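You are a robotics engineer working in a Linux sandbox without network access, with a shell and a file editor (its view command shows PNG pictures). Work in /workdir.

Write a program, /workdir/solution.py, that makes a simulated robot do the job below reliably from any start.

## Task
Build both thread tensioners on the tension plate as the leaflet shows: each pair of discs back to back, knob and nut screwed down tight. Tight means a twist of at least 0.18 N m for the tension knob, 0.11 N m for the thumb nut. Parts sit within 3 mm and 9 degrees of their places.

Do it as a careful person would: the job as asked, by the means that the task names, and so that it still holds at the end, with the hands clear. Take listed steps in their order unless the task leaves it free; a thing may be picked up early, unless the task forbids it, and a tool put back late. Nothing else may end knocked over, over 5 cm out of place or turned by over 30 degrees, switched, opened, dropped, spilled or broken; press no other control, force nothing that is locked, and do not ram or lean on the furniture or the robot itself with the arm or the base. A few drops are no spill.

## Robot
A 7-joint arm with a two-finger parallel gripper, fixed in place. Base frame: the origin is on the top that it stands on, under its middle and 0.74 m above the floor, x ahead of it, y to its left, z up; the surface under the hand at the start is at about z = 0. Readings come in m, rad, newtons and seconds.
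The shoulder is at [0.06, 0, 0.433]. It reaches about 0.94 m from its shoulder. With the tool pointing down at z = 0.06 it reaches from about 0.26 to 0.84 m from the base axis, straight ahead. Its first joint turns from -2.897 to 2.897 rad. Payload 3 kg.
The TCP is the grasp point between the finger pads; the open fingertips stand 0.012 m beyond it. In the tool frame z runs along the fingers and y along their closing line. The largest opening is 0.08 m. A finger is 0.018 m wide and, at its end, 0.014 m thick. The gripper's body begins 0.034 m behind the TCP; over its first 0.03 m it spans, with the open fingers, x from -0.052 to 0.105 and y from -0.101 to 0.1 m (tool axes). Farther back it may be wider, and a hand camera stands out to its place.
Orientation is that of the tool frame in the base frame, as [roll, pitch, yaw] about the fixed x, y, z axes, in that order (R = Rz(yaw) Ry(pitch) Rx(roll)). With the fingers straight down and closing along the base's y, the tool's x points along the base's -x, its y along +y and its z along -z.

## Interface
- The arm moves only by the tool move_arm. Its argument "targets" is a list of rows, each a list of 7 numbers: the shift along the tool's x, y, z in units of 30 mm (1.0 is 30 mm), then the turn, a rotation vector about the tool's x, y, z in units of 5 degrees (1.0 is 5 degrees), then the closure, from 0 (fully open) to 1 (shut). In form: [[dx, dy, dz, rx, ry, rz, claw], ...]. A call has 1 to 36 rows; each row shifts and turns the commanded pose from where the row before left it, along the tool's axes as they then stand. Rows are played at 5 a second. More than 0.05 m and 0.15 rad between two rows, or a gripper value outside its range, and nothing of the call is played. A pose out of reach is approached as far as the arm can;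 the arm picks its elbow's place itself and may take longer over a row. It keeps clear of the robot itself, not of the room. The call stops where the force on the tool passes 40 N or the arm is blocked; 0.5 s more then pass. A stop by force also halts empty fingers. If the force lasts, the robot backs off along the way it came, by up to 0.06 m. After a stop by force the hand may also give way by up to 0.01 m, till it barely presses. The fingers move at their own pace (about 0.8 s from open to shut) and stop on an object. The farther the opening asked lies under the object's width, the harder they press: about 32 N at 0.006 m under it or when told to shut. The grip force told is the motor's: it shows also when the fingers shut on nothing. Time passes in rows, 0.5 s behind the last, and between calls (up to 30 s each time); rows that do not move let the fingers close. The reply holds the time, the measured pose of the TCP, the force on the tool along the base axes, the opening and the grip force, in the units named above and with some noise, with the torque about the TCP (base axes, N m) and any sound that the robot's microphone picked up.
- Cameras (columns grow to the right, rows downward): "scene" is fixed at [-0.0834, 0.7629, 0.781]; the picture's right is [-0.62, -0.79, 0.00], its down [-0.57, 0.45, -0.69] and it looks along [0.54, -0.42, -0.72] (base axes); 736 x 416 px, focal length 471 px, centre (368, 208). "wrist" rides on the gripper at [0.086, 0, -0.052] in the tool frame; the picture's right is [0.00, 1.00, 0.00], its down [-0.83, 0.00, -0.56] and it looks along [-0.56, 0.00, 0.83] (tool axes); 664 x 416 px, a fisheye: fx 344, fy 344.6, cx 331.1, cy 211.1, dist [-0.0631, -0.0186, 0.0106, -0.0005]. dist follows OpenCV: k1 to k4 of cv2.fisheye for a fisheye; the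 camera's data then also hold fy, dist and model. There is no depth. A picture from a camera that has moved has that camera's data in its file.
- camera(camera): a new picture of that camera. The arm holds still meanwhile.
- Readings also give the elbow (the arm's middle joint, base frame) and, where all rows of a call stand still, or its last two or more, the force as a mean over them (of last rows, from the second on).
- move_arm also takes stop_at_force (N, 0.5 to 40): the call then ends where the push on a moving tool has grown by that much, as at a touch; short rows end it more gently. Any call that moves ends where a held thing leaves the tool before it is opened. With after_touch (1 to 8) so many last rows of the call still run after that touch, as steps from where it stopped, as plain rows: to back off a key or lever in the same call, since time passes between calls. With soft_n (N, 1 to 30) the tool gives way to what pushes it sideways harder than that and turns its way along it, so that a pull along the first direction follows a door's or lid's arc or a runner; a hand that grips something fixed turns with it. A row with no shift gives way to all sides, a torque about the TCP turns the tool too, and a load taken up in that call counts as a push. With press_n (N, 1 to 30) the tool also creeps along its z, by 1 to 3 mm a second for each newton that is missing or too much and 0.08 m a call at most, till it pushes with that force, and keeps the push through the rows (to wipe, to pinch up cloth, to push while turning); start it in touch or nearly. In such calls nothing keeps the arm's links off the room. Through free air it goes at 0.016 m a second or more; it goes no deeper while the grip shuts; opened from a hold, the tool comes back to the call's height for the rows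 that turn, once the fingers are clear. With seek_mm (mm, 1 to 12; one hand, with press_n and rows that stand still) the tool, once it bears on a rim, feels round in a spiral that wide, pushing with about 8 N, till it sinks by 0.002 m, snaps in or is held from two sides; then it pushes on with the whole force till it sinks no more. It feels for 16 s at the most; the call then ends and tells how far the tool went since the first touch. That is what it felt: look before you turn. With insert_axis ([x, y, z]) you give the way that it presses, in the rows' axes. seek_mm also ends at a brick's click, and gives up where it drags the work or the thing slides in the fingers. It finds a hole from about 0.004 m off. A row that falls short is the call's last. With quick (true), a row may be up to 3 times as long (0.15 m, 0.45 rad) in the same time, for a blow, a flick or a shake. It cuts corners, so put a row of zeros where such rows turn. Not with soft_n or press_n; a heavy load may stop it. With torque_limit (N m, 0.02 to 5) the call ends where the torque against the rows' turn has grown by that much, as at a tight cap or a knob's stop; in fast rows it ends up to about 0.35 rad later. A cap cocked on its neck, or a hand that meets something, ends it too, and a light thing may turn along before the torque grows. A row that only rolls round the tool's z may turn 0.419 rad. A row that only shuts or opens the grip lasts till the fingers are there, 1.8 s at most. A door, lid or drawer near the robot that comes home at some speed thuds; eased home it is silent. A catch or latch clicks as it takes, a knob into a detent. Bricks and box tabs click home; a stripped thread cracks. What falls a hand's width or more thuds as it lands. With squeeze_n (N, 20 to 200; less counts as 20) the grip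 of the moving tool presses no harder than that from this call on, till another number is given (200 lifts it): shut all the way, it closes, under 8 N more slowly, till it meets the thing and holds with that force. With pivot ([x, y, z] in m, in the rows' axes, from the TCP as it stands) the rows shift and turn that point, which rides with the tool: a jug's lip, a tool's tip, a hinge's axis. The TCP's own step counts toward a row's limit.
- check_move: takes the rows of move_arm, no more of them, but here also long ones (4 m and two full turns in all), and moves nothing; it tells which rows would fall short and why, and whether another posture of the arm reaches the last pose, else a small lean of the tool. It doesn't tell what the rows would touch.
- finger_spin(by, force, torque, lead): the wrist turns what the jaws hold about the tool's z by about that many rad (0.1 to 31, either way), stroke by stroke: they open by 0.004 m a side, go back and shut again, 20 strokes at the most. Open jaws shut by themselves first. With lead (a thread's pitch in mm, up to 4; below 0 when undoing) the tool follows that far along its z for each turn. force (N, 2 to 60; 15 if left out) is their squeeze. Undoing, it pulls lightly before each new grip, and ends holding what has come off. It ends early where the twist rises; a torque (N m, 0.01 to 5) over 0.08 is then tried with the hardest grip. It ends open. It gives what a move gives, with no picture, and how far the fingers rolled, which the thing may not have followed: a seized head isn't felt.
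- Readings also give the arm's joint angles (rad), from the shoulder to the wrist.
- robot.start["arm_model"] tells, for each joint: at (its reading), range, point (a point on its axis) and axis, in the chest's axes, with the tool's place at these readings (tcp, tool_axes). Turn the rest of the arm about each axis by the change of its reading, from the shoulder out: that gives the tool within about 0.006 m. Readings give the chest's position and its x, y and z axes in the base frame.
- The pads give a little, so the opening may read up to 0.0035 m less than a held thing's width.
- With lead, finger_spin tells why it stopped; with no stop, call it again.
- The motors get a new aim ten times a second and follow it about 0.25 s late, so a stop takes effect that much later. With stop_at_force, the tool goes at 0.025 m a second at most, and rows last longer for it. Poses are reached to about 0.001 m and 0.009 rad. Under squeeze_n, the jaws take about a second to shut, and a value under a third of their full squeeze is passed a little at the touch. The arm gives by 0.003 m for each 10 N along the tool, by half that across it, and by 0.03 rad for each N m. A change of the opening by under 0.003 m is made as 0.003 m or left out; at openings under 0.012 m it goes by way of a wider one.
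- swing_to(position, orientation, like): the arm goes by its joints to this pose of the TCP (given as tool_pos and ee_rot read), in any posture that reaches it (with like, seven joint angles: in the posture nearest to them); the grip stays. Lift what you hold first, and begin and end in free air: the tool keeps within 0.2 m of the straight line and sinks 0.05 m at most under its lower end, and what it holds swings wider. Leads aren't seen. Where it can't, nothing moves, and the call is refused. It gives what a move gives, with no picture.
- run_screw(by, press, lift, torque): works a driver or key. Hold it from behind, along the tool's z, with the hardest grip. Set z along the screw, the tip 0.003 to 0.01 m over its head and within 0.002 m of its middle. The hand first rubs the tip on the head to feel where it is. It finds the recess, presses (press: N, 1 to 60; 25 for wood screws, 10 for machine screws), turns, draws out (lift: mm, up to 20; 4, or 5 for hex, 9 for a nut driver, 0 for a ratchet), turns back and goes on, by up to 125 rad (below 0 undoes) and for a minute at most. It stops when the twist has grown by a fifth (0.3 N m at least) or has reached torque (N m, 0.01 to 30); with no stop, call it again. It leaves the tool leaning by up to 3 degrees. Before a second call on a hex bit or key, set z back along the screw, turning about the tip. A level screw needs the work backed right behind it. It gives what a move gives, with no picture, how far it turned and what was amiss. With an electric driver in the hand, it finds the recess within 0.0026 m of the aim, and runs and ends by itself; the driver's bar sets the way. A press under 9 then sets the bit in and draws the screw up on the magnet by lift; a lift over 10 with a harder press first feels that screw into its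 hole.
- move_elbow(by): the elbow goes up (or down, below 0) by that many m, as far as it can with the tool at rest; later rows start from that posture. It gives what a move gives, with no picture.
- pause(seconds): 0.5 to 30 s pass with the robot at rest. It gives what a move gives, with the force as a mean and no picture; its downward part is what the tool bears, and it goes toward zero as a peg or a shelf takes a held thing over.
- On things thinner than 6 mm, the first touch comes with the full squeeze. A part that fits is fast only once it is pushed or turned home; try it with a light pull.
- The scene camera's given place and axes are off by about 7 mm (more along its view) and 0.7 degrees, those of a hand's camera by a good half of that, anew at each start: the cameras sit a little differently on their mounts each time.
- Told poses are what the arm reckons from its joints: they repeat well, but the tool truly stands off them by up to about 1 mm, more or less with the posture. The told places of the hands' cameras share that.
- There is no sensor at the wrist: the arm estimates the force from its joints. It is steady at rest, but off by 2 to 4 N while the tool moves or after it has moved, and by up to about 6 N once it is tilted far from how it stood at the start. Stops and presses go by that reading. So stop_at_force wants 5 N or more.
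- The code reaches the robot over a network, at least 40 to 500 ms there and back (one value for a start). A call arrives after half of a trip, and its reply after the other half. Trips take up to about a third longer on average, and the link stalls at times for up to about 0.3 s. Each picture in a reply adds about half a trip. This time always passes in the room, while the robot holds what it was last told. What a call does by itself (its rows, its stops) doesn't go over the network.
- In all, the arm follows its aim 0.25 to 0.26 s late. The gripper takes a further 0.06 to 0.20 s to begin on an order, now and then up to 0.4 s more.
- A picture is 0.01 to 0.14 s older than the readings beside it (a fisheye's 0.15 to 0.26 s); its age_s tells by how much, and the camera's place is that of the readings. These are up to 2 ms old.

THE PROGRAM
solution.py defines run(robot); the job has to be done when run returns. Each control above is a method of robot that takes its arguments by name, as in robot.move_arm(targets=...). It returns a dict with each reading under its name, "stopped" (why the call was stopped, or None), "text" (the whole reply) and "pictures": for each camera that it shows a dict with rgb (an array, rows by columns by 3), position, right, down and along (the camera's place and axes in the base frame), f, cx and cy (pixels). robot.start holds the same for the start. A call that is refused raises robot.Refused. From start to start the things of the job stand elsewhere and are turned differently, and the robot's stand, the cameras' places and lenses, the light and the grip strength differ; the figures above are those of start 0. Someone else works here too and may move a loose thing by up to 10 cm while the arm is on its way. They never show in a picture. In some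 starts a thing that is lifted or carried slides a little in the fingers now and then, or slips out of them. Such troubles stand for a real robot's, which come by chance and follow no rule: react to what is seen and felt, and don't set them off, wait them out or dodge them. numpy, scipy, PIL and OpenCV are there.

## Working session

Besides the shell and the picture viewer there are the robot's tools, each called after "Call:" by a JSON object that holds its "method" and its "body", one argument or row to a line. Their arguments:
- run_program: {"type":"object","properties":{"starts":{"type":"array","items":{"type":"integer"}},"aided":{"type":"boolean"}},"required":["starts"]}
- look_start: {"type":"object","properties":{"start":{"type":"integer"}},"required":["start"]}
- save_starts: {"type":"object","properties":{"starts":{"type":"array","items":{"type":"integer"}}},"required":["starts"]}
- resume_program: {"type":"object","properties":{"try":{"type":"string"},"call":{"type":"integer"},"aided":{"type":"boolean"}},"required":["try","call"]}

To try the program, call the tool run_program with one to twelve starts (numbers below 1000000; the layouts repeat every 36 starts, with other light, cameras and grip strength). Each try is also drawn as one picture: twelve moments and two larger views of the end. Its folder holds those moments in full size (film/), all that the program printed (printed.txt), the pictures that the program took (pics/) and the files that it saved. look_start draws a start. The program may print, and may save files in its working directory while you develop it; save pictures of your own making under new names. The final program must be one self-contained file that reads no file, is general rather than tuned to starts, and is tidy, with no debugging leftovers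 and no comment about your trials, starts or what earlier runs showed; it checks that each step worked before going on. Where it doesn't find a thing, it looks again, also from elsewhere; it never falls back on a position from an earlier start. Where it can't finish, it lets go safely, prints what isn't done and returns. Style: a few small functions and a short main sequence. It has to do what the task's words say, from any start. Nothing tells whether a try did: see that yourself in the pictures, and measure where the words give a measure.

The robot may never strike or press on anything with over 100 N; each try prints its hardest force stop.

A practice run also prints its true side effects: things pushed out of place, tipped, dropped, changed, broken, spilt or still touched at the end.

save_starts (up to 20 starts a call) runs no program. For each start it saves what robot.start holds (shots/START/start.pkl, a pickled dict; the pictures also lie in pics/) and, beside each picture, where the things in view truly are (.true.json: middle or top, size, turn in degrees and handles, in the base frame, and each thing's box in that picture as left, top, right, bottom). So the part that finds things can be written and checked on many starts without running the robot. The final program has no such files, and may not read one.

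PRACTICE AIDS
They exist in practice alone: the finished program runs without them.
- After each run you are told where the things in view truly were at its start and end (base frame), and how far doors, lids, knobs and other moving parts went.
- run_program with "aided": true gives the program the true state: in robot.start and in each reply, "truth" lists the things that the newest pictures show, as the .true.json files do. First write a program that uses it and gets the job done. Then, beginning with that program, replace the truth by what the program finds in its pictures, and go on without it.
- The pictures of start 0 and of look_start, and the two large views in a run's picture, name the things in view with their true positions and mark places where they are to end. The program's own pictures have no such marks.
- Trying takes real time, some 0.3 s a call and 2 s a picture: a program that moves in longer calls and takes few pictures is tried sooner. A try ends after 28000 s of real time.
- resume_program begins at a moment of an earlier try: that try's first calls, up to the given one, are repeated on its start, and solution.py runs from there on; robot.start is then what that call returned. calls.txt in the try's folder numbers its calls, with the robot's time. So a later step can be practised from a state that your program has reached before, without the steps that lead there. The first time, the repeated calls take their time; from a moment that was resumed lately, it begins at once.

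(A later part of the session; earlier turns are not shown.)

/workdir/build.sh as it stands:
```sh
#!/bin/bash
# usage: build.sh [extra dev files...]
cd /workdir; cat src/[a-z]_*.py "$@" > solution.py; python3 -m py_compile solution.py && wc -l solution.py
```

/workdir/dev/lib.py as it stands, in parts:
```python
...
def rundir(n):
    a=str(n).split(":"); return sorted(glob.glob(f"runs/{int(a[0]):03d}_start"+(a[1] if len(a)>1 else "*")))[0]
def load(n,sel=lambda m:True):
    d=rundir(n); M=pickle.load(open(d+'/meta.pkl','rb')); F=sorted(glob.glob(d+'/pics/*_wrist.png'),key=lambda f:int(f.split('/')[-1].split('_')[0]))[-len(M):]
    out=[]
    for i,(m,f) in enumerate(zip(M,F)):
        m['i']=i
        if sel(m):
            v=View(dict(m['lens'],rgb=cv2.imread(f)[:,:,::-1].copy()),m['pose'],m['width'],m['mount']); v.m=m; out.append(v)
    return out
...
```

Call:
{"method": "run_program", "body": {
  "starts": [5,6,7,10,13,18,19,20,22,24,29,30],
  "aided": true
}}

```text
start 5: the program ran to its end; ended at 120 s after 115 calls; force stops 0; side effects: none; picture: runs/014_start5/film.png
truly, at the start (base frame, m): felt washer middle [0.229, -0.099, 0.021], turned -148.0 degrees; large tension disc middle [0.346, -0.025, 0.017], turned -148.0 degrees; large tension disc middle [0.573, 0.335, 0.021], turned -144.0 degrees; pressure collar middle [0.25, -0.003, 0.023], turned -148.0 degrees; large coil spring middle [0.809, 0.32, 0.008], turned -31.0 degrees; scale ring middle [0.335, -0.075, 0.012], turned -79.0 degrees; small tension disc middle [0.67, 0.319, 0.017], turned -144.0 degrees; small tension disc middle [0.309, 0.034, 0.021], turned -148.0 degrees; small coil spring middle [0.79, 0.226, 0.012], turned 53.0 degrees; tension knob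 middle [0.328, -0.263, 0.011], turned 79.0 degrees; thumb nut middle [0.511, 0.202, 0.009], turned 112.0 degrees; leaflet middle [0.624, -0.167, 0.133], turned -136.0 degrees; peg board middle [0.269, -0.032, 0.012], turned -148.0 degrees
truly, at the end (base frame, m): felt washer middle [0.229, -0.099, 0.021], turned -148.0 degrees; large tension disc middle [0.346, -0.025, 0.017], turned -148.0 degrees; large tension disc middle [0.573, 0.335, 0.021], turned -144.0 degrees; pressure collar middle [0.25, -0.003, 0.023], turned -148.0 degrees; large coil spring middle [0.809, 0.32, 0.008], turned -31.0 degrees; scale ring middle [0.335, -0.075, 0.012], turned -79.0 degrees; small tension disc middle [0.67, 0.319, 0.017], turned -144.0 degrees; small tension disc middle [0.309, 0.034, 0.021], turned -148.0 degrees; small coil spring middle [0.79, 0.226, 0.012], turned 53.0 degrees; tension knob middle [0.328, -0.263, 0.011], turned 79.0 degrees; thumb nut middle [0.511, 0.202, 0.009], turned 112.0 degrees; peg board middle [0.269, -0.032, 0.012], turned -148.0 degrees; leaflet middle [0.624, -0.167, 0.133], turned -136.0 degrees; yellow patch strip middle [0.01, -0.547, 0.009], turned -45.0 degrees
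[0.503 0.102 3.927] [ 0.5538 -0.0975  3.899 ]
plate [ 0.0028 -0.0015 -0.0052  0.0024  0.0029 -0.0022  0.502   0.0989  3.9256 -0.0003] 0.936541048970946
cpu 6 wall 224 sim 120.1 calls 115 pics 37

start 6: the program ran to its end; ended at 126 s after 112 calls; force stops 0; side effects: none; picture: runs/014_start6/film.png
truly, at the start (base frame, m): large tension disc middle [0.278, -0.089, 0.017], turned -139.0 degrees; large tension disc middle [0.38, 0.264, 0.021], turned -144.0 degrees; pressure collar middle [0.18, -0.082, 0.023], turned -139.0 degrees; large coil spring middle [0.573, 0.373, 0.008], turned 111.0 degrees; scale ring middle [0.288, -0.214, 0.006], turned 142.0 degrees; small tension disc middle [0.477, 0.249, 0.017], turned -144.0 degrees; small tension disc middle [0.232, -0.036, 0.021], turned -139.0 degrees; small coil spring middle [0.541, 0.33, 0.02], turned 160.0 degrees; tension knob middle [0.177, 0.121, 0.011], turned 128.0 degrees; thumb nut middle [0.657, 0.352, 0.009], turned 38.0 degrees; peg board middle [0.457, 0.277, 0.012], turned -144.0 degrees; leaflet middle [0.569, -0.048, 0.133], turned -140.0 degrees
truly, at the end (base frame, m): felt washer middle [0.175, -0.18, 0.021], turned -139.0 degrees; large tension disc middle [0.278, -0.089, 0.017], turned -139.0 degrees; large tension disc middle [0.38, 0.264, 0.021], turned -144.0 degrees; pressure collar middle [0.18, -0.082, 0.023], turned -139.0 degrees; large coil spring middle [0.573, 0.373, 0.008], turned 111.0 degrees; scale ring middle [0.288, -0.214, 0.006], turned 142.0 degrees; small tension disc middle [0.477, 0.249, 0.017], turned -144.0 degrees; small tension disc middle [0.232, -0.036, 0.021], turned -139.0 degrees; small coil spring middle [0.541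, 0.33, 0.02], turned 160.0 degrees; tension knob middle [0.177, 0.121, 0.011], turned 128.0 degrees; thumb nut middle [0.657, 0.352, 0.009], turned 38.0 degrees; peg board middle [0.204, -0.108, 0.012], turned -139.0 degrees; leaflet middle [0.57, -0.048, 0.133], turned -140.0 degrees
[0.395 0.066 3.927] [0.5068 0.0251 3.8643]
plate [-0.0018 -0.0002  0.0018 -0.0049  0.001   0.0029  0.3969  0.0635  3.9282 -0.0002] 0.8732947066647655
scale ring stopped in row 15: the arm was blocked (forearm on something outside); the commanded pose is now the measured one
cpu 6 wall 225 sim 125.3 calls 112 pics 35

start 7: the program ran to its end; ended at 116 s after 114 calls; force stops 0; side effects: none; picture: runs/014_start7/film.png
truly, at the start (base frame, m): felt washer middle [0.21, 0.4, 0.021], turned 169.0 degrees; large tension disc middle [0.345, 0.372, 0.017], turned 169.0 degrees; large tension disc middle [0.692, 0.315, 0.021], turned 158.0 degrees; pressure collar middle [0.292, 0.455, 0.023], turned 169.0 degrees; large coil spring middle [0.594, 0.437, 0.008], turned -99.0 degrees; scale ring middle [0.351, 0.33, 0.011], turned 167.0 degrees; small tension disc middle [0.73, 0.224, 0.017], turned 158.0 degrees; small tension disc middle [0.359, 0.441, 0.021], turned 169.0 degrees; small coil spring middle [0.685, 0.391, 0.012], turned -125.0 degrees; tension knob middle [0.515, 0.444, 0.011], turned 28.0 degrees; thumb nut middle [0.666, 0.519, 0.009], turned -56.0 degrees; leaflet middle [0.571, 0.019, 0.133], turned -176.0 degrees; peg board middle [0.743, 0.256, 0.012], turned 158.0 degrees; peg board middle [0.285, 0.42, 0.012], turned 169.0 degrees
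truly, at the end (base frame, m): felt washer middle [0.21, 0.4, 0.021], turned 169.0 degrees; large tension disc middle [0.345, 0.372, 0.017], turned 169.0 degrees; large tension disc middle [0.692, 0.315, 0.021], turned 158.0 degrees; pressure collar middle [0.292, 0.455, 0.023], turned 169.0 degrees; large coil spring middle [0.594, 0.437, 0.008], turned -99.0 degrees; scale ring middle [0.351, 0.33, 0.011], turned 167.0 degrees; small tension disc middle [0.73, 0.224, 0.017], turned 158.0 degrees; small tension disc middle [0.359, 0.441, 0.021], turned 169.0 degrees; small coil spring middle [0.685, 0.391, 0.012], turned -125.0 degrees; tension knob middle [0.515, 0.444, 0.011], turned 28.0 degrees; thumb nut middle [0.666, 0.519, 0.009], turned -56.0 degrees; peg board middle [0.285, 0.42, 0.012], turned 169.0 degrees
[0.527  0.312  3.1416] [0.567  0.1135 3.2183]
plate [-0.      0.0008 -0.0014  0.0029  0.0037  0.0012  0.5249  0.3146  3.1407 -0.0001] 0.9215151577810838
cpu 6 wall 214 sim 116.0 calls 114 pics 37

start 10: the program ran to its end; ended at 114 s after 115 calls; force stops 0; side effects: none; picture: runs/014_start10/film.png
truly, at the start (base frame, m): felt washer middle [0.305, -0.148, 0.021], turned -135.0 degrees; large tension disc middle [0.402, -0.05, 0.017], turned -135.0 degrees; large tension disc middle [0.61, 0.253, 0.021], turned -145.0 degrees; pressure collar middle [0.304, -0.049, 0.023], turned -135.0 degrees; large coil spring middle [0.466, 0.248, 0.008], turned 0.0 degrees; scale ring middle [0.315, -0.244, 0.006], turned 17.0 degrees; small tension disc middle [0.707, 0.236, 0.017], turned -145.0 degrees; small tension disc middle [0.353, -0.001, 0.021], turned -135.0 degrees; small coil spring middle [0.733, 0.251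, 0.014], turned 133.0 degrees; tension knob middle [0.282, 0.098, 0.011], turned 90.0 degrees; thumb nut middle [0.555, 0.451, 0.009], turned 34.0 degrees; leaflet middle [0.714, -0.064, 0.133], turned -125.0 degrees; peg board middle [0.329, -0.074, 0.012], turned -135.0 degrees
truly, at the end (base frame, m): felt washer middle [0.305, -0.148, 0.021], turned -135.0 degrees; large tension disc middle [0.402, -0.05, 0.017], turned -135.0 degrees; large tension disc middle [0.61, 0.253, 0.021], turned -145.0 degrees; pressure collar middle [0.304, -0.049, 0.023], turned -135.0 degrees; large coil spring middle [0.466, 0.248, 0.008], turned 0.0 degrees; scale ring middle [0.315, -0.244, 0.006], turned 17.0 degrees; small tension disc middle [0.707, 0.236, 0.017], turned -145.0 degrees; small tension disc middle [0.353, -0.001, 0.021], turned -135.0 degrees; small coil spring middle [0.733, 0.251, 0.014], turned 133.0 degrees; tension knob middle [0.282, 0.098, 0.011], turned 90.0 degrees; thumb nut middle [0.555, 0.451, 0.009], turned 34.0 degrees; peg board middle [0.329, -0.074, 0.012], turned -135.0 degrees; leaflet middle [0.714, -0.064, 0.133], turned -125.0 degrees; yellow patch strip middle [0.01, -0.547, 0.009], turned -45.0 degrees
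[0.5   0.102 3.927] [ 0.6321 -0.0021  4.0944]
plate [-0.0021 -0.0026 -0.0043  0.0049  0.0016  0.0026  0.5018  0.0994  3.926  -0.0007] 0.940659706338568
cpu 6 wall 225 sim 113.5 calls 115 pics 37

start 13: the program ran to its end; ended at 242 s after 614 calls; force stops 0; side effects: none; picture: runs/014_start13/film.png
truly, at the start (base frame, m): felt washer middle [0.259, 0.003, 0.021], turned -163.0 degrees; large tension disc middle [0.391, 0.043, 0.017], turned -163.0 degrees; large tension disc middle [0.546, 0.482, 0.021], turned -152.0 degrees; pressure collar middle [0.305, 0.09, 0.023], turned -163.0 degrees; large coil spring middle [0.646, 0.583, 0.007], turned 28.0 degrees; scale ring middle [0.387, 0.167, 0.006], turned -153.0 degrees; small tension disc middle [0.639, 0.452, 0.017], turned -152.0 degrees; small tension disc middle [0.371, 0.11, 0.021], turned -163.0 degrees; small coil spring middle [0.361, 0.255, 0.012], turned 147.0 degrees; tension knob middle [0.546, 0.183, 0.011], turned 24.0 degrees; thumb nut middle [0.735, 0.361, 0.009], turned -6.0 degrees
truly, at the end (base frame, m): felt washer middle [0.259, 0.003, 0.021], turned -163.0 degrees; large tension disc middle [0.391, 0.043, 0.017], turned -163.0 degrees; large tension disc middle [0.546, 0.482, 0.021], turned -152.0 degrees; pressure collar middle [0.305, 0.09, 0.023], turned -163.0 degrees; large coil spring middle [0.646, 0.583, 0.007], turned 28.0 degrees; scale ring middle [0.387, 0.167, 0.006], turned -153.0 degrees; small tension disc middle [0.639, 0.452, 0.017], turned -152.0 degrees; small tension disc middle [0.371, 0.11, 0.021], turned -163.0 degrees; small coil spring middle [0.361, 0.255, 0.012], turned 147.0 degrees; tension knob middle [0.546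, 0.183, 0.011], turned 24.0 degrees; thumb nut middle [0.735, 0.361, 0.009], turned -6.0 degrees; peg board middle [0.315, 0.057, 0.012], turned -163.0 degrees; leaflet middle [0.686, 0.017, 0.133], turned -137.0 degrees
[0.503 0.24  3.927] [0.6226 0.0781 3.8923]
plate [ 0.004   0.0029 -0.0039 -0.0014  0.0025  0.0029  0.5018  0.2404  3.9267 -0.0003] 0.9110532478701328
large coil spring there is no clear way there
thumb nut there is no clear way there
small tension disc there is no clear way there
large tension disc there is no clear way there
cpu 9 wall 399 sim 241.9 calls 614 pics 32

start 18: the program ran to its end; ended at 335 s after 868 calls; force stops 0; side effects: none; picture: runs/014_start18/film.png
truly, at the start (base frame, m): felt washer middle [0.231, -0.135, 0.021], turned -107.0 degrees; large tension disc middle [0.271, -0.004, 0.017], turned -107.0 degrees; large tension disc middle [0.237, 0.43, 0.021], turned -97.0 degrees; pressure collar middle [0.184, -0.049, 0.023], turned -107.0 degrees; large coil spring middle [0.295, 0.449, 0.016], turned 15.0 degrees; scale ring middle [0.395, -0.058, 0.006], turned -14.0 degrees; small tension disc middle [0.315, 0.49, 0.017], turned -97.0 degrees; small tension disc middle [0.205, 0.017, 0.021], turned -107.0 degrees; small coil spring middle [0.401, 0.515, 0.012], turned -158.0 degrees; tension knob middle [0.157, 0.17, 0.011], turned -18.0 degrees; thumb nut middle [0.195, 0.351, 0.009], turned -28.0 degrees; peg board middle [0.28, 0.494, 0.012], turned -97.0 degrees
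truly, at the end (base frame, m): felt washer middle [0.231, -0.135, 0.021], turned -107.0 degrees; large tension disc middle [0.271, -0.004, 0.017], turned -107.0 degrees; pressure collar middle [0.184, -0.049, 0.023], turned -107.0 degrees; scale ring middle [0.395, -0.058, 0.006], turned -14.0 degrees; small tension disc middle [0.205, 0.017, 0.021], turned -107.0 degrees; peg board middle [0.218, -0.059, 0.012], turned -107.0 degrees; leaflet middle [0.503, 0.226, 0.133], turned -85.0 degrees
[0.29   0.228  4.7124] [0.414  0.214  4.8171]
plate [ 0.0063  0.0001 -0.002   0.0042  0.0015  0.0022  0.2848  0.2249  4.711  -0.0003] 0.9278368674532029
small tension disc there is no clear way there
large coil spring there is no clear way there
tension knob there is no clear way there
cpu 9 wall 540 sim 334.4 calls 868 pics 34

start 19: the program ran to its end; ended at 124 s after 115 calls; force stops 0; side effects: none; picture: runs/014_start19/film.png
truly, at the start (base frame, m): felt washer middle [0.354, -0.179, 0.021], turned -120.0 degrees; large tension disc middle [0.422, -0.059, 0.017], turned -120.0 degrees; large tension disc middle [0.571, 0.315, 0.021], turned -127.0 degrees; pressure collar middle [0.327, -0.085, 0.023], turned -120.0 degrees; large coil spring middle [0.775, 0.41, 0.008], turned -177.0 degrees; scale ring middle [0.421, -0.161, 0.006], turned -106.0 degrees; small tension disc middle [0.668, 0.328, 0.017], turned -127.0 degrees; small tension disc middle [0.361, -0.025, 0.021], turned -120.0 degrees; small coil spring middle [0.56, 0.193, 0.006], turned 35.0 degrees; tension knob middle [0.271, 0.085, 0.011], turned 138.0 degrees; thumb nut middle [0.711, 0.117, 0.009], turned -122.0 degrees; peg board middle [0.64, 0.349, 0.012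], turned -127.0 degrees
truly, at the end (base frame, m): felt washer middle [0.354, -0.179, 0.021], turned -120.0 degrees; large tension disc middle [0.422, -0.059, 0.017], turned -120.0 degrees; large tension disc middle [0.571, 0.315, 0.021], turned -127.0 degrees; pressure collar middle [0.327, -0.085, 0.023], turned -120.0 degrees; scale ring middle [0.421, -0.161, 0.006], turned -106.0 degrees; small tension disc middle [0.361, -0.025, 0.021], turned -120.0 degrees; thumb nut middle [0.711, 0.117, 0.009], turned -122.0 degrees; peg board middle [0.357, -0.102, 0.012], turned -120.0 degrees; leaflet middle [0.607, -0.183, 0.133], turned -133.0 degrees
[0.5   0.096 3.927] [ 0.5306 -0.1183  3.9483]
plate [-0.0046  0.0064 -0.0026  0.009   0.0017 -0.0123  0.5019  0.099   3.9286 -0.0002] 0.9374789472548034
cpu 6 wall 220 sim 123.3 calls 115 pics 37

start 20: the program ran to its end; ended at 116 s after 115 calls; force stops 0; side effects: none; picture: runs/014_start20/film.png
truly, at the start (base frame, m): felt washer middle [0.259, -0.178, 0.021], turned -154.0 degrees; large tension disc middle [0.384, -0.118, 0.017], turned -154.0 degrees; large tension disc middle [0.602, 0.248, 0.021], turned -135.0 degrees; pressure collar middle [0.291, -0.085, 0.023], turned -154.0 degrees; large coil spring middle [0.605, 0.15, 0.008], turned -146.0 degrees; scale ring middle [0.192, -0.129, 0.011], turned -2.0 degrees; small tension disc middle [0.7, 0.248, 0.017], turned -135.0 degrees; small tension disc middle [0.353, -0.055, 0.021], turned -154.0 degrees; small coil spring middle [0.533, 0.283, 0.012], turned -61.0 degrees; tension knob middle [0.434, 0.224, 0.011], turned 122.0 degrees; thumb nut middle [0.83, 0.268, 0.009], turned -73.0 degrees; peg board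 middle [0.306, -0.116, 0.012], turned -154.0 degrees; leaflet middle [0.723, -0.059, 0.133], turned -146.0 degrees
truly, at the end (base frame, m): felt washer middle [0.259, -0.178, 0.021], turned -154.0 degrees; large tension disc middle [0.384, -0.118, 0.017], turned -154.0 degrees; large tension disc middle [0.602, 0.248, 0.021], turned -135.0 degrees; pressure collar middle [0.291, -0.085, 0.023], turned -154.0 degrees; large coil spring middle [0.605, 0.15, 0.008], turned -146.0 degrees; scale ring middle [0.192, -0.129, 0.011], turned -2.0 degrees; small tension disc middle [0.7, 0.248, 0.017], turned -135.0 degrees; small tension disc middle [0.353, -0.055, 0.021], turned -154.0 degrees; small coil spring middle [0.533, 0.283, 0.012], turned -61.0 degrees; tension knob middle [0.434, 0.224, 0.011], turned 122.0 degrees; thumb nut middle [0.83, 0.268, 0.009], turned -73.0 degrees; peg board middle [0.306, -0.116, 0.012], turned -154.0 degrees; purple patch strip middle [-0.085, -0.453, 0.009], turned -46.0 degrees
[0.503 0.099 3.927] [0.6714 0.019  3.7456]
plate [ 0.0015  0.0017 -0.0067  0.0056 -0.001   0.0021  0.502   0.0987  3.9239 -0.0003] 0.9424005144388826
cpu 6 wall 219 sim 116.4 calls 115 pics 37

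start 22: the program ran to its end; ended at 135 s after 114 calls; force stops 0; side effects: none; picture: runs/014_start22/film.png
truly, at the start (base frame, m): felt washer middle [0.297, -0.131, 0.021], turned -103.0 degrees; large tension disc middle [0.328, 0.003, 0.017], turned -103.0 degrees; large tension disc middle [0.628, 0.273, 0.021], turned -137.0 degrees; pressure collar middle [0.244, -0.048, 0.023], turned -103.0 degrees; large coil spring middle [0.811, 0.287, 0.007], turned -134.0 degrees; scale ring middle [0.342, 0.033, 0.015], turned -23.0 degrees; small tension disc middle [0.726, 0.269, 0.017], turned -137.0 degrees; small tension disc middle [0.26, 0.019, 0.021], turned -103.0 degrees; small coil spring middle [0.611, 0.163, 0.012], turned 170.0 degrees; tension knob middle [0.21, -0.141, 0.019], turned -111.0 degrees; thumb nut middle [0.542, 0.376, 0.009], turned 151.0 degrees; leaflet middle [0.679, -0.083, 0.133], turned -150.0 degrees; peg board middle [0.278, -0.056, 0.012], turned -103.0 degrees
truly, at the end (base frame, m): felt washer middle [0.297, -0.131, 0.021], turned -103.0 degrees; large tension disc middle [0.328, 0.003, 0.017], turned -103.0 degrees; large tension disc middle [0.628, 0.273, 0.021], turned -137.0 degrees; pressure collar middle [0.244, -0.048, 0.023], turned -103.0 degrees; large coil spring middle [0.811, 0.287, 0.007], turned -134.0 degrees; scale ring middle [0.342, 0.033, 0.015], turned -23.0 degrees; small tension disc middle [0.726, 0.269, 0.017], turned -137.0 degrees; small tension disc middle [0.26, 0.019, 0.021], turned -103.0 degrees; small coil spring middle [0.611, 0.163, 0.012], turned 170.0 degrees; tension knob middle [0.21, -0.141, 0.019], turned -111.0 degrees; thumb nut middle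 [0.542, 0.376, 0.009], turned 151.0 degrees; peg board middle [0.278, -0.056, 0.012], turned -103.0 degrees; leaflet middle [0.679, -0.083, 0.133], turned -150.0 degrees
[0.509 0.105 3.927] [0.6343 0.001  3.6548]
plate [-0.0001 -0.0004  0.0026  0.0057 -0.0061  0.0035  0.5025  0.0993  3.9251 -0.0001] 0.9003710355692103
cpu 6 wall 215 sim 135.1 calls 114 pics 37

start 24: the program ran to its end; ended at 136 s after 113 calls; force stops 0; side effects: none; picture: runs/014_start24/film.png
truly, at the start (base frame, m): felt washer middle [0.24, -0.214, 0.021], turned -150.0 degrees; large tension disc middle [0.36, -0.145, 0.017], turned -150.0 degrees; large tension disc middle [0.532, 0.222, 0.021], turned -140.0 degrees; pressure collar middle [0.265, -0.119, 0.023], turned -150.0 degrees; large coil spring middle [0.678, 0.342, 0.007], turned -52.0 degrees; scale ring middle [0.314, 0.082, 0.006], turned -43.0 degrees; small tension disc middle [0.63, 0.213, 0.017], turned -140.0 degrees; small tension disc middle [0.324, -0.084, 0.021], turned -150.0 degrees; small coil spring middle [0.371, 0.227, 0.012], turned -179.0 degrees; tension knob middle [0.531, 0.075, 0.011], turned 47.0 degrees; thumb nut middle [0.558, 0.461, 0.009], turned 22.0 degrees
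truly, at the end (base frame, m): felt washer middle [0.24, -0.214, 0.021], turned -150.0 degrees; large tension disc middle [0.36, -0.145, 0.017], turned -150.0 degrees; large tension disc middle [0.532, 0.222, 0.021], turned -140.0 degrees; pressure collar middle [0.265, -0.119, 0.023], turned -150.0 degrees; large coil spring middle [0.678, 0.342, 0.007], turned -52.0 degrees; scale ring middle [0.314, 0.082, 0.006], turned -43.0 degrees; small tension disc middle [0.63, 0.213, 0.017], turned -140.0 degrees; small tension disc middle [0.324, -0.084, 0.021], turned -150.0 degrees; small coil spring middle [0.371, 0.227, 0.012], turned -179.0 degrees; tension knob middle [0.531, 0.075, 0.011], turned 47.0 degrees; thumb nut middle [0.558, 0.461, 0.009], turned 22.0 degrees; peg board middle [0.282, -0.149, 0.012], turned -150.0 degrees
[0.431 0.099 3.927] [0.6305 0.0657 4.011 ]
plate [-0.0023  0.0008  0.0016 -0.0046  0.0047 -0.004   0.4316  0.0991  3.9261 -0.    ] 0.908604536999923
cpu 6 wall 236 sim 135.9 calls 113 pics 37

start 29: the program ran to its end; ended at 111 s after 110 calls; force stops 0; side effects: none; picture: runs/014_start29/film.png
truly, at the start (base frame, m): felt washer middle [0.286, 0.251, 0.021], turned -172.0 degrees; large tension disc middle [0.423, 0.269, 0.017], turned -172.0 degrees; large tension disc middle [0.685, 0.187, 0.021], turned 175.0 degrees; pressure collar middle [0.345, 0.329, 0.023], turned -172.0 degrees; large coil spring middle [0.656, 0.143, 0.016], turned 117.0 degrees; scale ring middle [0.434, 0.291, 0.021], turned 24.0 degrees; small tension disc middle [0.748, 0.112, 0.017], turned 175.0 degrees; small tension disc middle [0.414, 0.338, 0.021], turned -172.0 degrees; small coil spring middle [0.793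, 0.295, 0.012], turned -168.0 degrees; tension knob middle [0.382, 0.097, 0.011], turned 101.0 degrees; thumb nut middle [0.781, 0.153, 0.017], turned -167.0 degrees; leaflet middle [0.47, -0.111, 0.133], turned 170.0 degrees
truly, at the end (base frame, m): felt washer middle [0.286, 0.251, 0.021], turned -172.0 degrees; large tension disc middle [0.423, 0.269, 0.017], turned -172.0 degrees; large tension disc middle [0.685, 0.187, 0.021], turned 175.0 degrees; pressure collar middle [0.345, 0.329, 0.023], turned -172.0 degrees; large coil spring middle [0.656, 0.143, 0.016], turned 117.0 degrees; scale ring middle [0.434, 0.291, 0.021], turned 24.0 degrees; small tension disc middle [0.748, 0.112, 0.017], turned 175.0 degrees; small tension disc middle [0.414, 0.338, 0.021], turned -172.0 degrees; small coil spring middle [0.793, 0.295, 0.012], turned -168.0 degrees; tension knob middle [0.382, 0.097, 0.011], turned 101.0 degrees; thumb nut middle [0.781, 0.153, 0.017], turned -167.0 degrees; peg board middle [0.35, 0.295, 0.012], turned -172.0 degrees; leaflet middle [0.47, -0.111, 0.133], turned 170.0 degrees
[0.476  0.165  3.1416] [ 0.49   -0.0175  2.9809]
plate [-0.0027 -0.0001 -0.0056  0.0091 -0.001  -0.0055  0.4753  0.1648  3.1439  0.    ] 0.924394911889875
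cpu 6 wall 217 sim 110.6 calls 110 pics 36

start 30: the program ran to its end; ended at 113 s after 113 calls; force stops 0; side effects: none; picture: runs/014_start30/film.png
truly, at the start (base frame, m): felt washer middle [0.166, -0.288, 0.021], turned 179.0 degrees; large tension disc middle [0.304, -0.291, 0.017], turned 179.0 degrees; large tension disc middle [0.696, -0.128, 0.021], turned 158.0 degrees; pressure collar middle [0.237, -0.22, 0.023], turned 179.0 degrees; large coil spring middle [0.688, -0.184, 0.016], turned 162.0 degrees; scale ring middle [0.177, -0.178, 0.011], turned 11.0 degrees; small tension disc middle [0.734, -0.219, 0.017], turned 158.0 degrees; small tension disc middle [0.306, -0.221, 0.021], turned 179.0 degrees; small coil spring middle [0.647, -0.362, 0.012], turned -41.0 degrees; tension knob middle [0.105, -0.29, 0.011], turned -14.0 degrees; thumb nut middle [0.803, -0.144, 0.017], turned -168.0 degrees
truly, at the end (base frame, m): felt washer middle [0.166, -0.288, 0.021], turned 179.0 degrees; large tension disc middle [0.304, -0.291, 0.017], turned 179.0 degrees; large tension disc middle [0.696, -0.128, 0.021], turned 158.0 degrees; pressure collar middle [0.237, -0.22, 0.023], turned 179.0 degrees; large coil spring middle [0.688, -0.184, 0.016], turned 162.0 degrees; scale ring middle [0.177, -0.178, 0.011], turned 11.0 degrees; small tension disc middle [0.734, -0.219, 0.017], turned 158.0 degrees; small tension disc middle [0.306, -0.221, 0.021], turned 179.0 degrees; small coil spring middle [0.647, -0.362, 0.012], turned -41.0 degrees; tension knob middle [0.105, -0.29, 0.011], turned -14.0 degrees; thumb nut middle [0.803, -0.144, 0.017], turned -168.0 degrees; peg board middle [0.236, -0.255, 0.012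], turned 179.0 degrees; leaflet middle [0.449, -0.547, 0.133], turned -171.0 degrees
[ 0.479  -0.282   3.1416] [ 0.4295 -0.461   3.2743]
plate [ 0.0041 -0.0038 -0.0042 -0.0011 -0.0016  0.0016  0.4751 -0.2851  3.1403 -0.0002] 0.9384958205174219
cpu 6 wall 214 sim 113.2 calls 113 pics 37
```

```bash
cd /workdir
python3 - <<'E'
import sys; sys.path.insert(0,'dev')
from lib import *
for r,a,b in(('14:6',26,35),('14:13',8,20),('14:18',8,34)):
    M=pickle.load(open(rundir(r)+'/meta.pkl','rb')); print(r)
    for m in M[a:b]: print(m['n'],m['tag'] if isinstance(m['tag'],str) else m['tag'][1]['name'][:12],m['pose'][:5].round(2),round(m['pose'][3]-np.arctan2(m['pose'][1],m['pose'][0]-.06),2),np.round(m['q'],2))
d=pickle.load(open('shots/6/start.pkl','rb')); print(d['arm_model'])
E
```

```text
14:6
86 tension knob [0.22 0.19 0.05 1.   0.6 ] 0.13 [ 0.44  0.59  0.32  2.64 -0.56  0.62  0.32]
89 small tensio [ 0.26 -0.02  0.08  0.3   0.3 ] 0.43 [ 1.38  0.77 -0.82  2.88  1.54  0.63 -1.3 ]
92 small tensio [ 0.26 -0.03  0.08  0.21  0.3 ] 0.34 [ 1.35  0.77 -0.83  2.87  1.53  0.65 -1.23]
95 large tensio [ 0.31 -0.1   0.08 -0.14  0.31] 0.23 [ 1.06  0.91 -0.94  2.71  1.4   0.82 -1.09]
98 large tensio [ 0.29 -0.07  0.08  1.16  0.3 ] 1.44 [ 1.23  0.83 -0.69  2.8   1.76  0.35 -2.33]
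101 pressure col [ 0.2  -0.07  0.07  0.45  0.6 ] 0.92 [ 1.23  0.88 -0.67  2.88  1.26  0.61 -1.26]
104 pressure col [ 0.23 -0.13  0.09 -0.85  0.3 ] -0.18 [ 0.8   0.82 -0.96  2.85  1.53  0.86 -0.85]
109 felt washer [ 0.18 -0.2   0.08 -1.2   0.3 ] -0.17 [ 0.34  0.82 -0.93  2.78  1.47  0.83 -0.83]
112 felt washer [ 0.2  -0.18  0.08  0.1   0.3 ] 1.01 [ 0.64  0.81 -0.77  2.84  1.58  0.49 -1.8 ]
14:13
29 survey [0.22 0.09 0.44 3.4  0.  ] 2.91 [ 1.17 -1.5  -0.46  2.94 -0.47  1.69 -2.32]
32 survey [ 0.35 -0.11  0.25  3.05 -0.  ] 3.42 [ 0.74 -1.01 -1.36  2.88 -1.22  1.09 -2.6 ]
35 survey [0.5  0.1  0.23 3.05 0.3 ] 2.83 [ 1.77 -0.82 -1.69  2.59 -1.57  0.79 -1.76]
38 survey [0.67 0.27 0.23 3.05 0.3 ] 2.64 [ 2.57 -1.05 -1.95  1.86 -1.45  1.01 -1.81]
53 survey [0.72 0.36 0.21 3.4  0.6 ] 2.9 [ 2.8  -1.18 -2.06  1.63 -1.81  0.78 -1.91]
72 survey [0.56 0.5  0.21 3.74 0.6 ] 2.96 [ 2.86 -1.38 -1.83  1.84 -2.04  0.96 -1.96]
75 survey [0.52 0.42 0.23 3.74 0.3 ] 3.0 [ 2.68 -1.31 -1.74  2.01 -1.66  1.14 -2.15]
198 thumb nut [0.71 0.34 0.07 3.74 0.3 ] 3.26 [ 2.81 -1.58 -2.    1.4  -1.66  0.89 -2.61]
321 small tensio [0.62 0.44 0.07 3.74 0.3 ] 3.08 [ 2.86 -1.7  -1.85  1.54 -1.92  1.08 -2.36]
444 large tensio [0.52 0.46 0.08 3.74 0.3 ] 2.95 [ 2.85 -1.59 -1.92  1.8  -1.95  1.07 -2.09]
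567 tension knob [0.55 0.19 0.1  3.74 0.  ] 3.37 [ 2.26 -1.38 -1.94  2.13 -1.6   1.16 -2.52]
570 tension knob [ 0.53  0.19  0.07  2.45 -0.  ] 2.07 [ 2.25 -1.44 -1.98  2.14 -1.68  1.15 -1.2 ]
14:18
73 survey [ 0.35 -0.1   0.25  3.33 -0.01] 3.66 [ 0.51  0.2  -0.93  2.48 -2.86 -0.57 -0.84]
76 survey [ 0.45 -0.13  0.23  3.33  0.29] 3.66 [-0.02  0.28 -0.58  2.38 -2.25 -0.45 -1.56]
91 survey [0.44 0.12 0.21 3.33 0.3 ] 3.02 [ 0.92  0.25 -0.77  2.46 -2.41 -0.26 -0.69]
94 survey [0.39 0.35 0.23 3.33 0.3 ] 2.52 [ 1.71  0.66 -1.06  2.08 -2.37 -0.57  0.01]
169 survey [0.31 0.51 0.21 3.68 0.6 ] 2.56 [ 2.01  0.8  -1.01  1.93 -2.32 -0.32  0.05]
220 survey [0.17 0.59 0.23 3.68 0.6 ] 2.3 [ 2.23  0.98 -0.98  1.6  -2.71 -0.57  0.79]
223 survey [0.19 0.36 0.23 3.68 0.3 ] 2.45 [ 2.42  0.44 -1.23  2.41 -2.59 -0.4   0.23]
274 small coil s [0.38 0.51 0.06 3.33 0.6 ] 2.32 [ 1.84  1.36 -1.02  1.56 -2.09 -0.46  0.42]
357 small coil s [0.38 0.51 0.07 3.42 0.3 ] 2.41 [ 1.38  1.13 -0.47  1.32 -2.8  -0.57  0.66]
360 small tensio [0.29 0.48 0.08 3.42 0.3 ] 2.3 [ 1.66  1.   -0.62  1.69 -2.54 -0.45  0.53]
483 large coil s [0.27 0.44 0.07 3.42 0.3 ] 2.3 [ 1.66  0.91 -0.58  1.87 -2.55 -0.35  0.48]
606 large tensio [0.21 0.42 0.08 3.42 0.3 ] 2.19 [ 1.84  0.82 -0.62  2.06 -2.51 -0.28  0.54]
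609 large tensio [0.23 0.44 0.08 2.13 0.  ] 0.93 [ 1.45  0.87 -0.37  1.81 -2.6  -0.57  1.75]
612 thumb nut [0.16 0.39 0.09 2.13 0.  ] 0.82 [ 1.61  0.74 -0.44  2.1  -2.42 -0.44  1.61]
623 thumb nut [0.18 0.34 0.1  1.17 0.  ] -0.05 [ 1.68  0.69 -0.65  2.35 -2.02 -0.45  2.05]
718 tension knob [0.14 0.23 0.16 1.87 0.3 ] 0.61 [ 2.16  0.61 -0.9   2.51 -2.57 -0.58  2.03]
841 small tensio [0.25 0.07 0.09 0.82 0.3 ] 0.47 [ 1.08  0.75 -0.77  2.63 -2.09 -0.43  1.65]
844 small tensio [0.26 0.06 0.09 0.73 0.3 ] 0.41 [ 1.06  0.77 -0.79  2.62 -2.06 -0.47  1.68]
847 large tensio [0.29 0.01 0.08 0.72 0.29] 0.68 [ 0.85  0.82 -0.8   2.55 -2.08 -0.46  1.51]
850 large tensio [0.29 0.02 0.08 0.98 0.3 ] 0.91 [ 0.89  0.78 -0.77  2.57 -2.14 -0.37  1.37]
853 pressure col [0.24 0.03 0.1  0.98 0.59] 0.82 [ 1.19  0.93 -0.74  2.47 -2.53 -0.57  2.05]
856 pressure col [ 0.25 -0.07  0.09 -0.32  0.3 ] 0.02 [ 0.27  0.76 -0.76  2.63 -2.02 -0.51  1.92]
859 scale ring [ 0.4  -0.06  0.07 -0.32  0.  ] -0.14 [ 0.21  0.71 -0.59  2.44 -1.78 -0.38  1.87]
862 scale ring [ 0.4  -0.05  0.07  0.97 -0.  ] 1.13 [ 0.    0.65 -0.35  2.37 -2.17 -0.26  0.94]
865 felt washer [ 0.25 -0.12  0.08  0.63  0.3 ] 1.19 [ 0.26  0.69 -0.75  2.65 -2.12 -0.22  1.1 ]
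868 felt washer [ 0.23 -0.14  0.07 -0.67  0.3 ] 0.01 [-0.07  0.84 -0.74  2.56 -1.96 -0.56  1.91]
{'at': [0.43563, 0.06772, 0.01292, 2.35934, -0.00052, 0.71471, 0.44942], 'range': [[-2.86234, 2.86234], [-1.72788, 1.72788], [-2.86234, 2.86234], [0.10472, 3.03687], [-2.86234, 2.86234], [-0.57596, 3.12414], [-3.64774, 2.07694]], 'point': [[0.06, 0.0, 0.0], [0.06, 0.0, 0.0], [0.0794, 0.009, 0.3153], [0.1536, 0.0447, 0.3097], [0.4364, 0.181, 0.0737], [0.4364, 0.181, 0.0737], [0.5156, 0.2193, -0.0333]], 'axis': [[0.0, 0.0, 1.0], [-0.4219, 0.9066, 0.0], [0.0614, 0.0286, 0.9977], [-0.4336, 0.9011, 0.0009], [0.5902, 0.2848, -0.7554], [-0.4339, 0.9009, 0.0006], [-0.0003, 0.0005, -1.0]], 'slides': [False, False, False, False, False, False, False], 'tcp': [0.5156, 0.2193, -0.1333], 'tool_axes': [[-1.0, 0.0005, 0.0003], [0.0005, 1.0, 0.0005], [-0.0003, 0.0005, -1.0]]}
```

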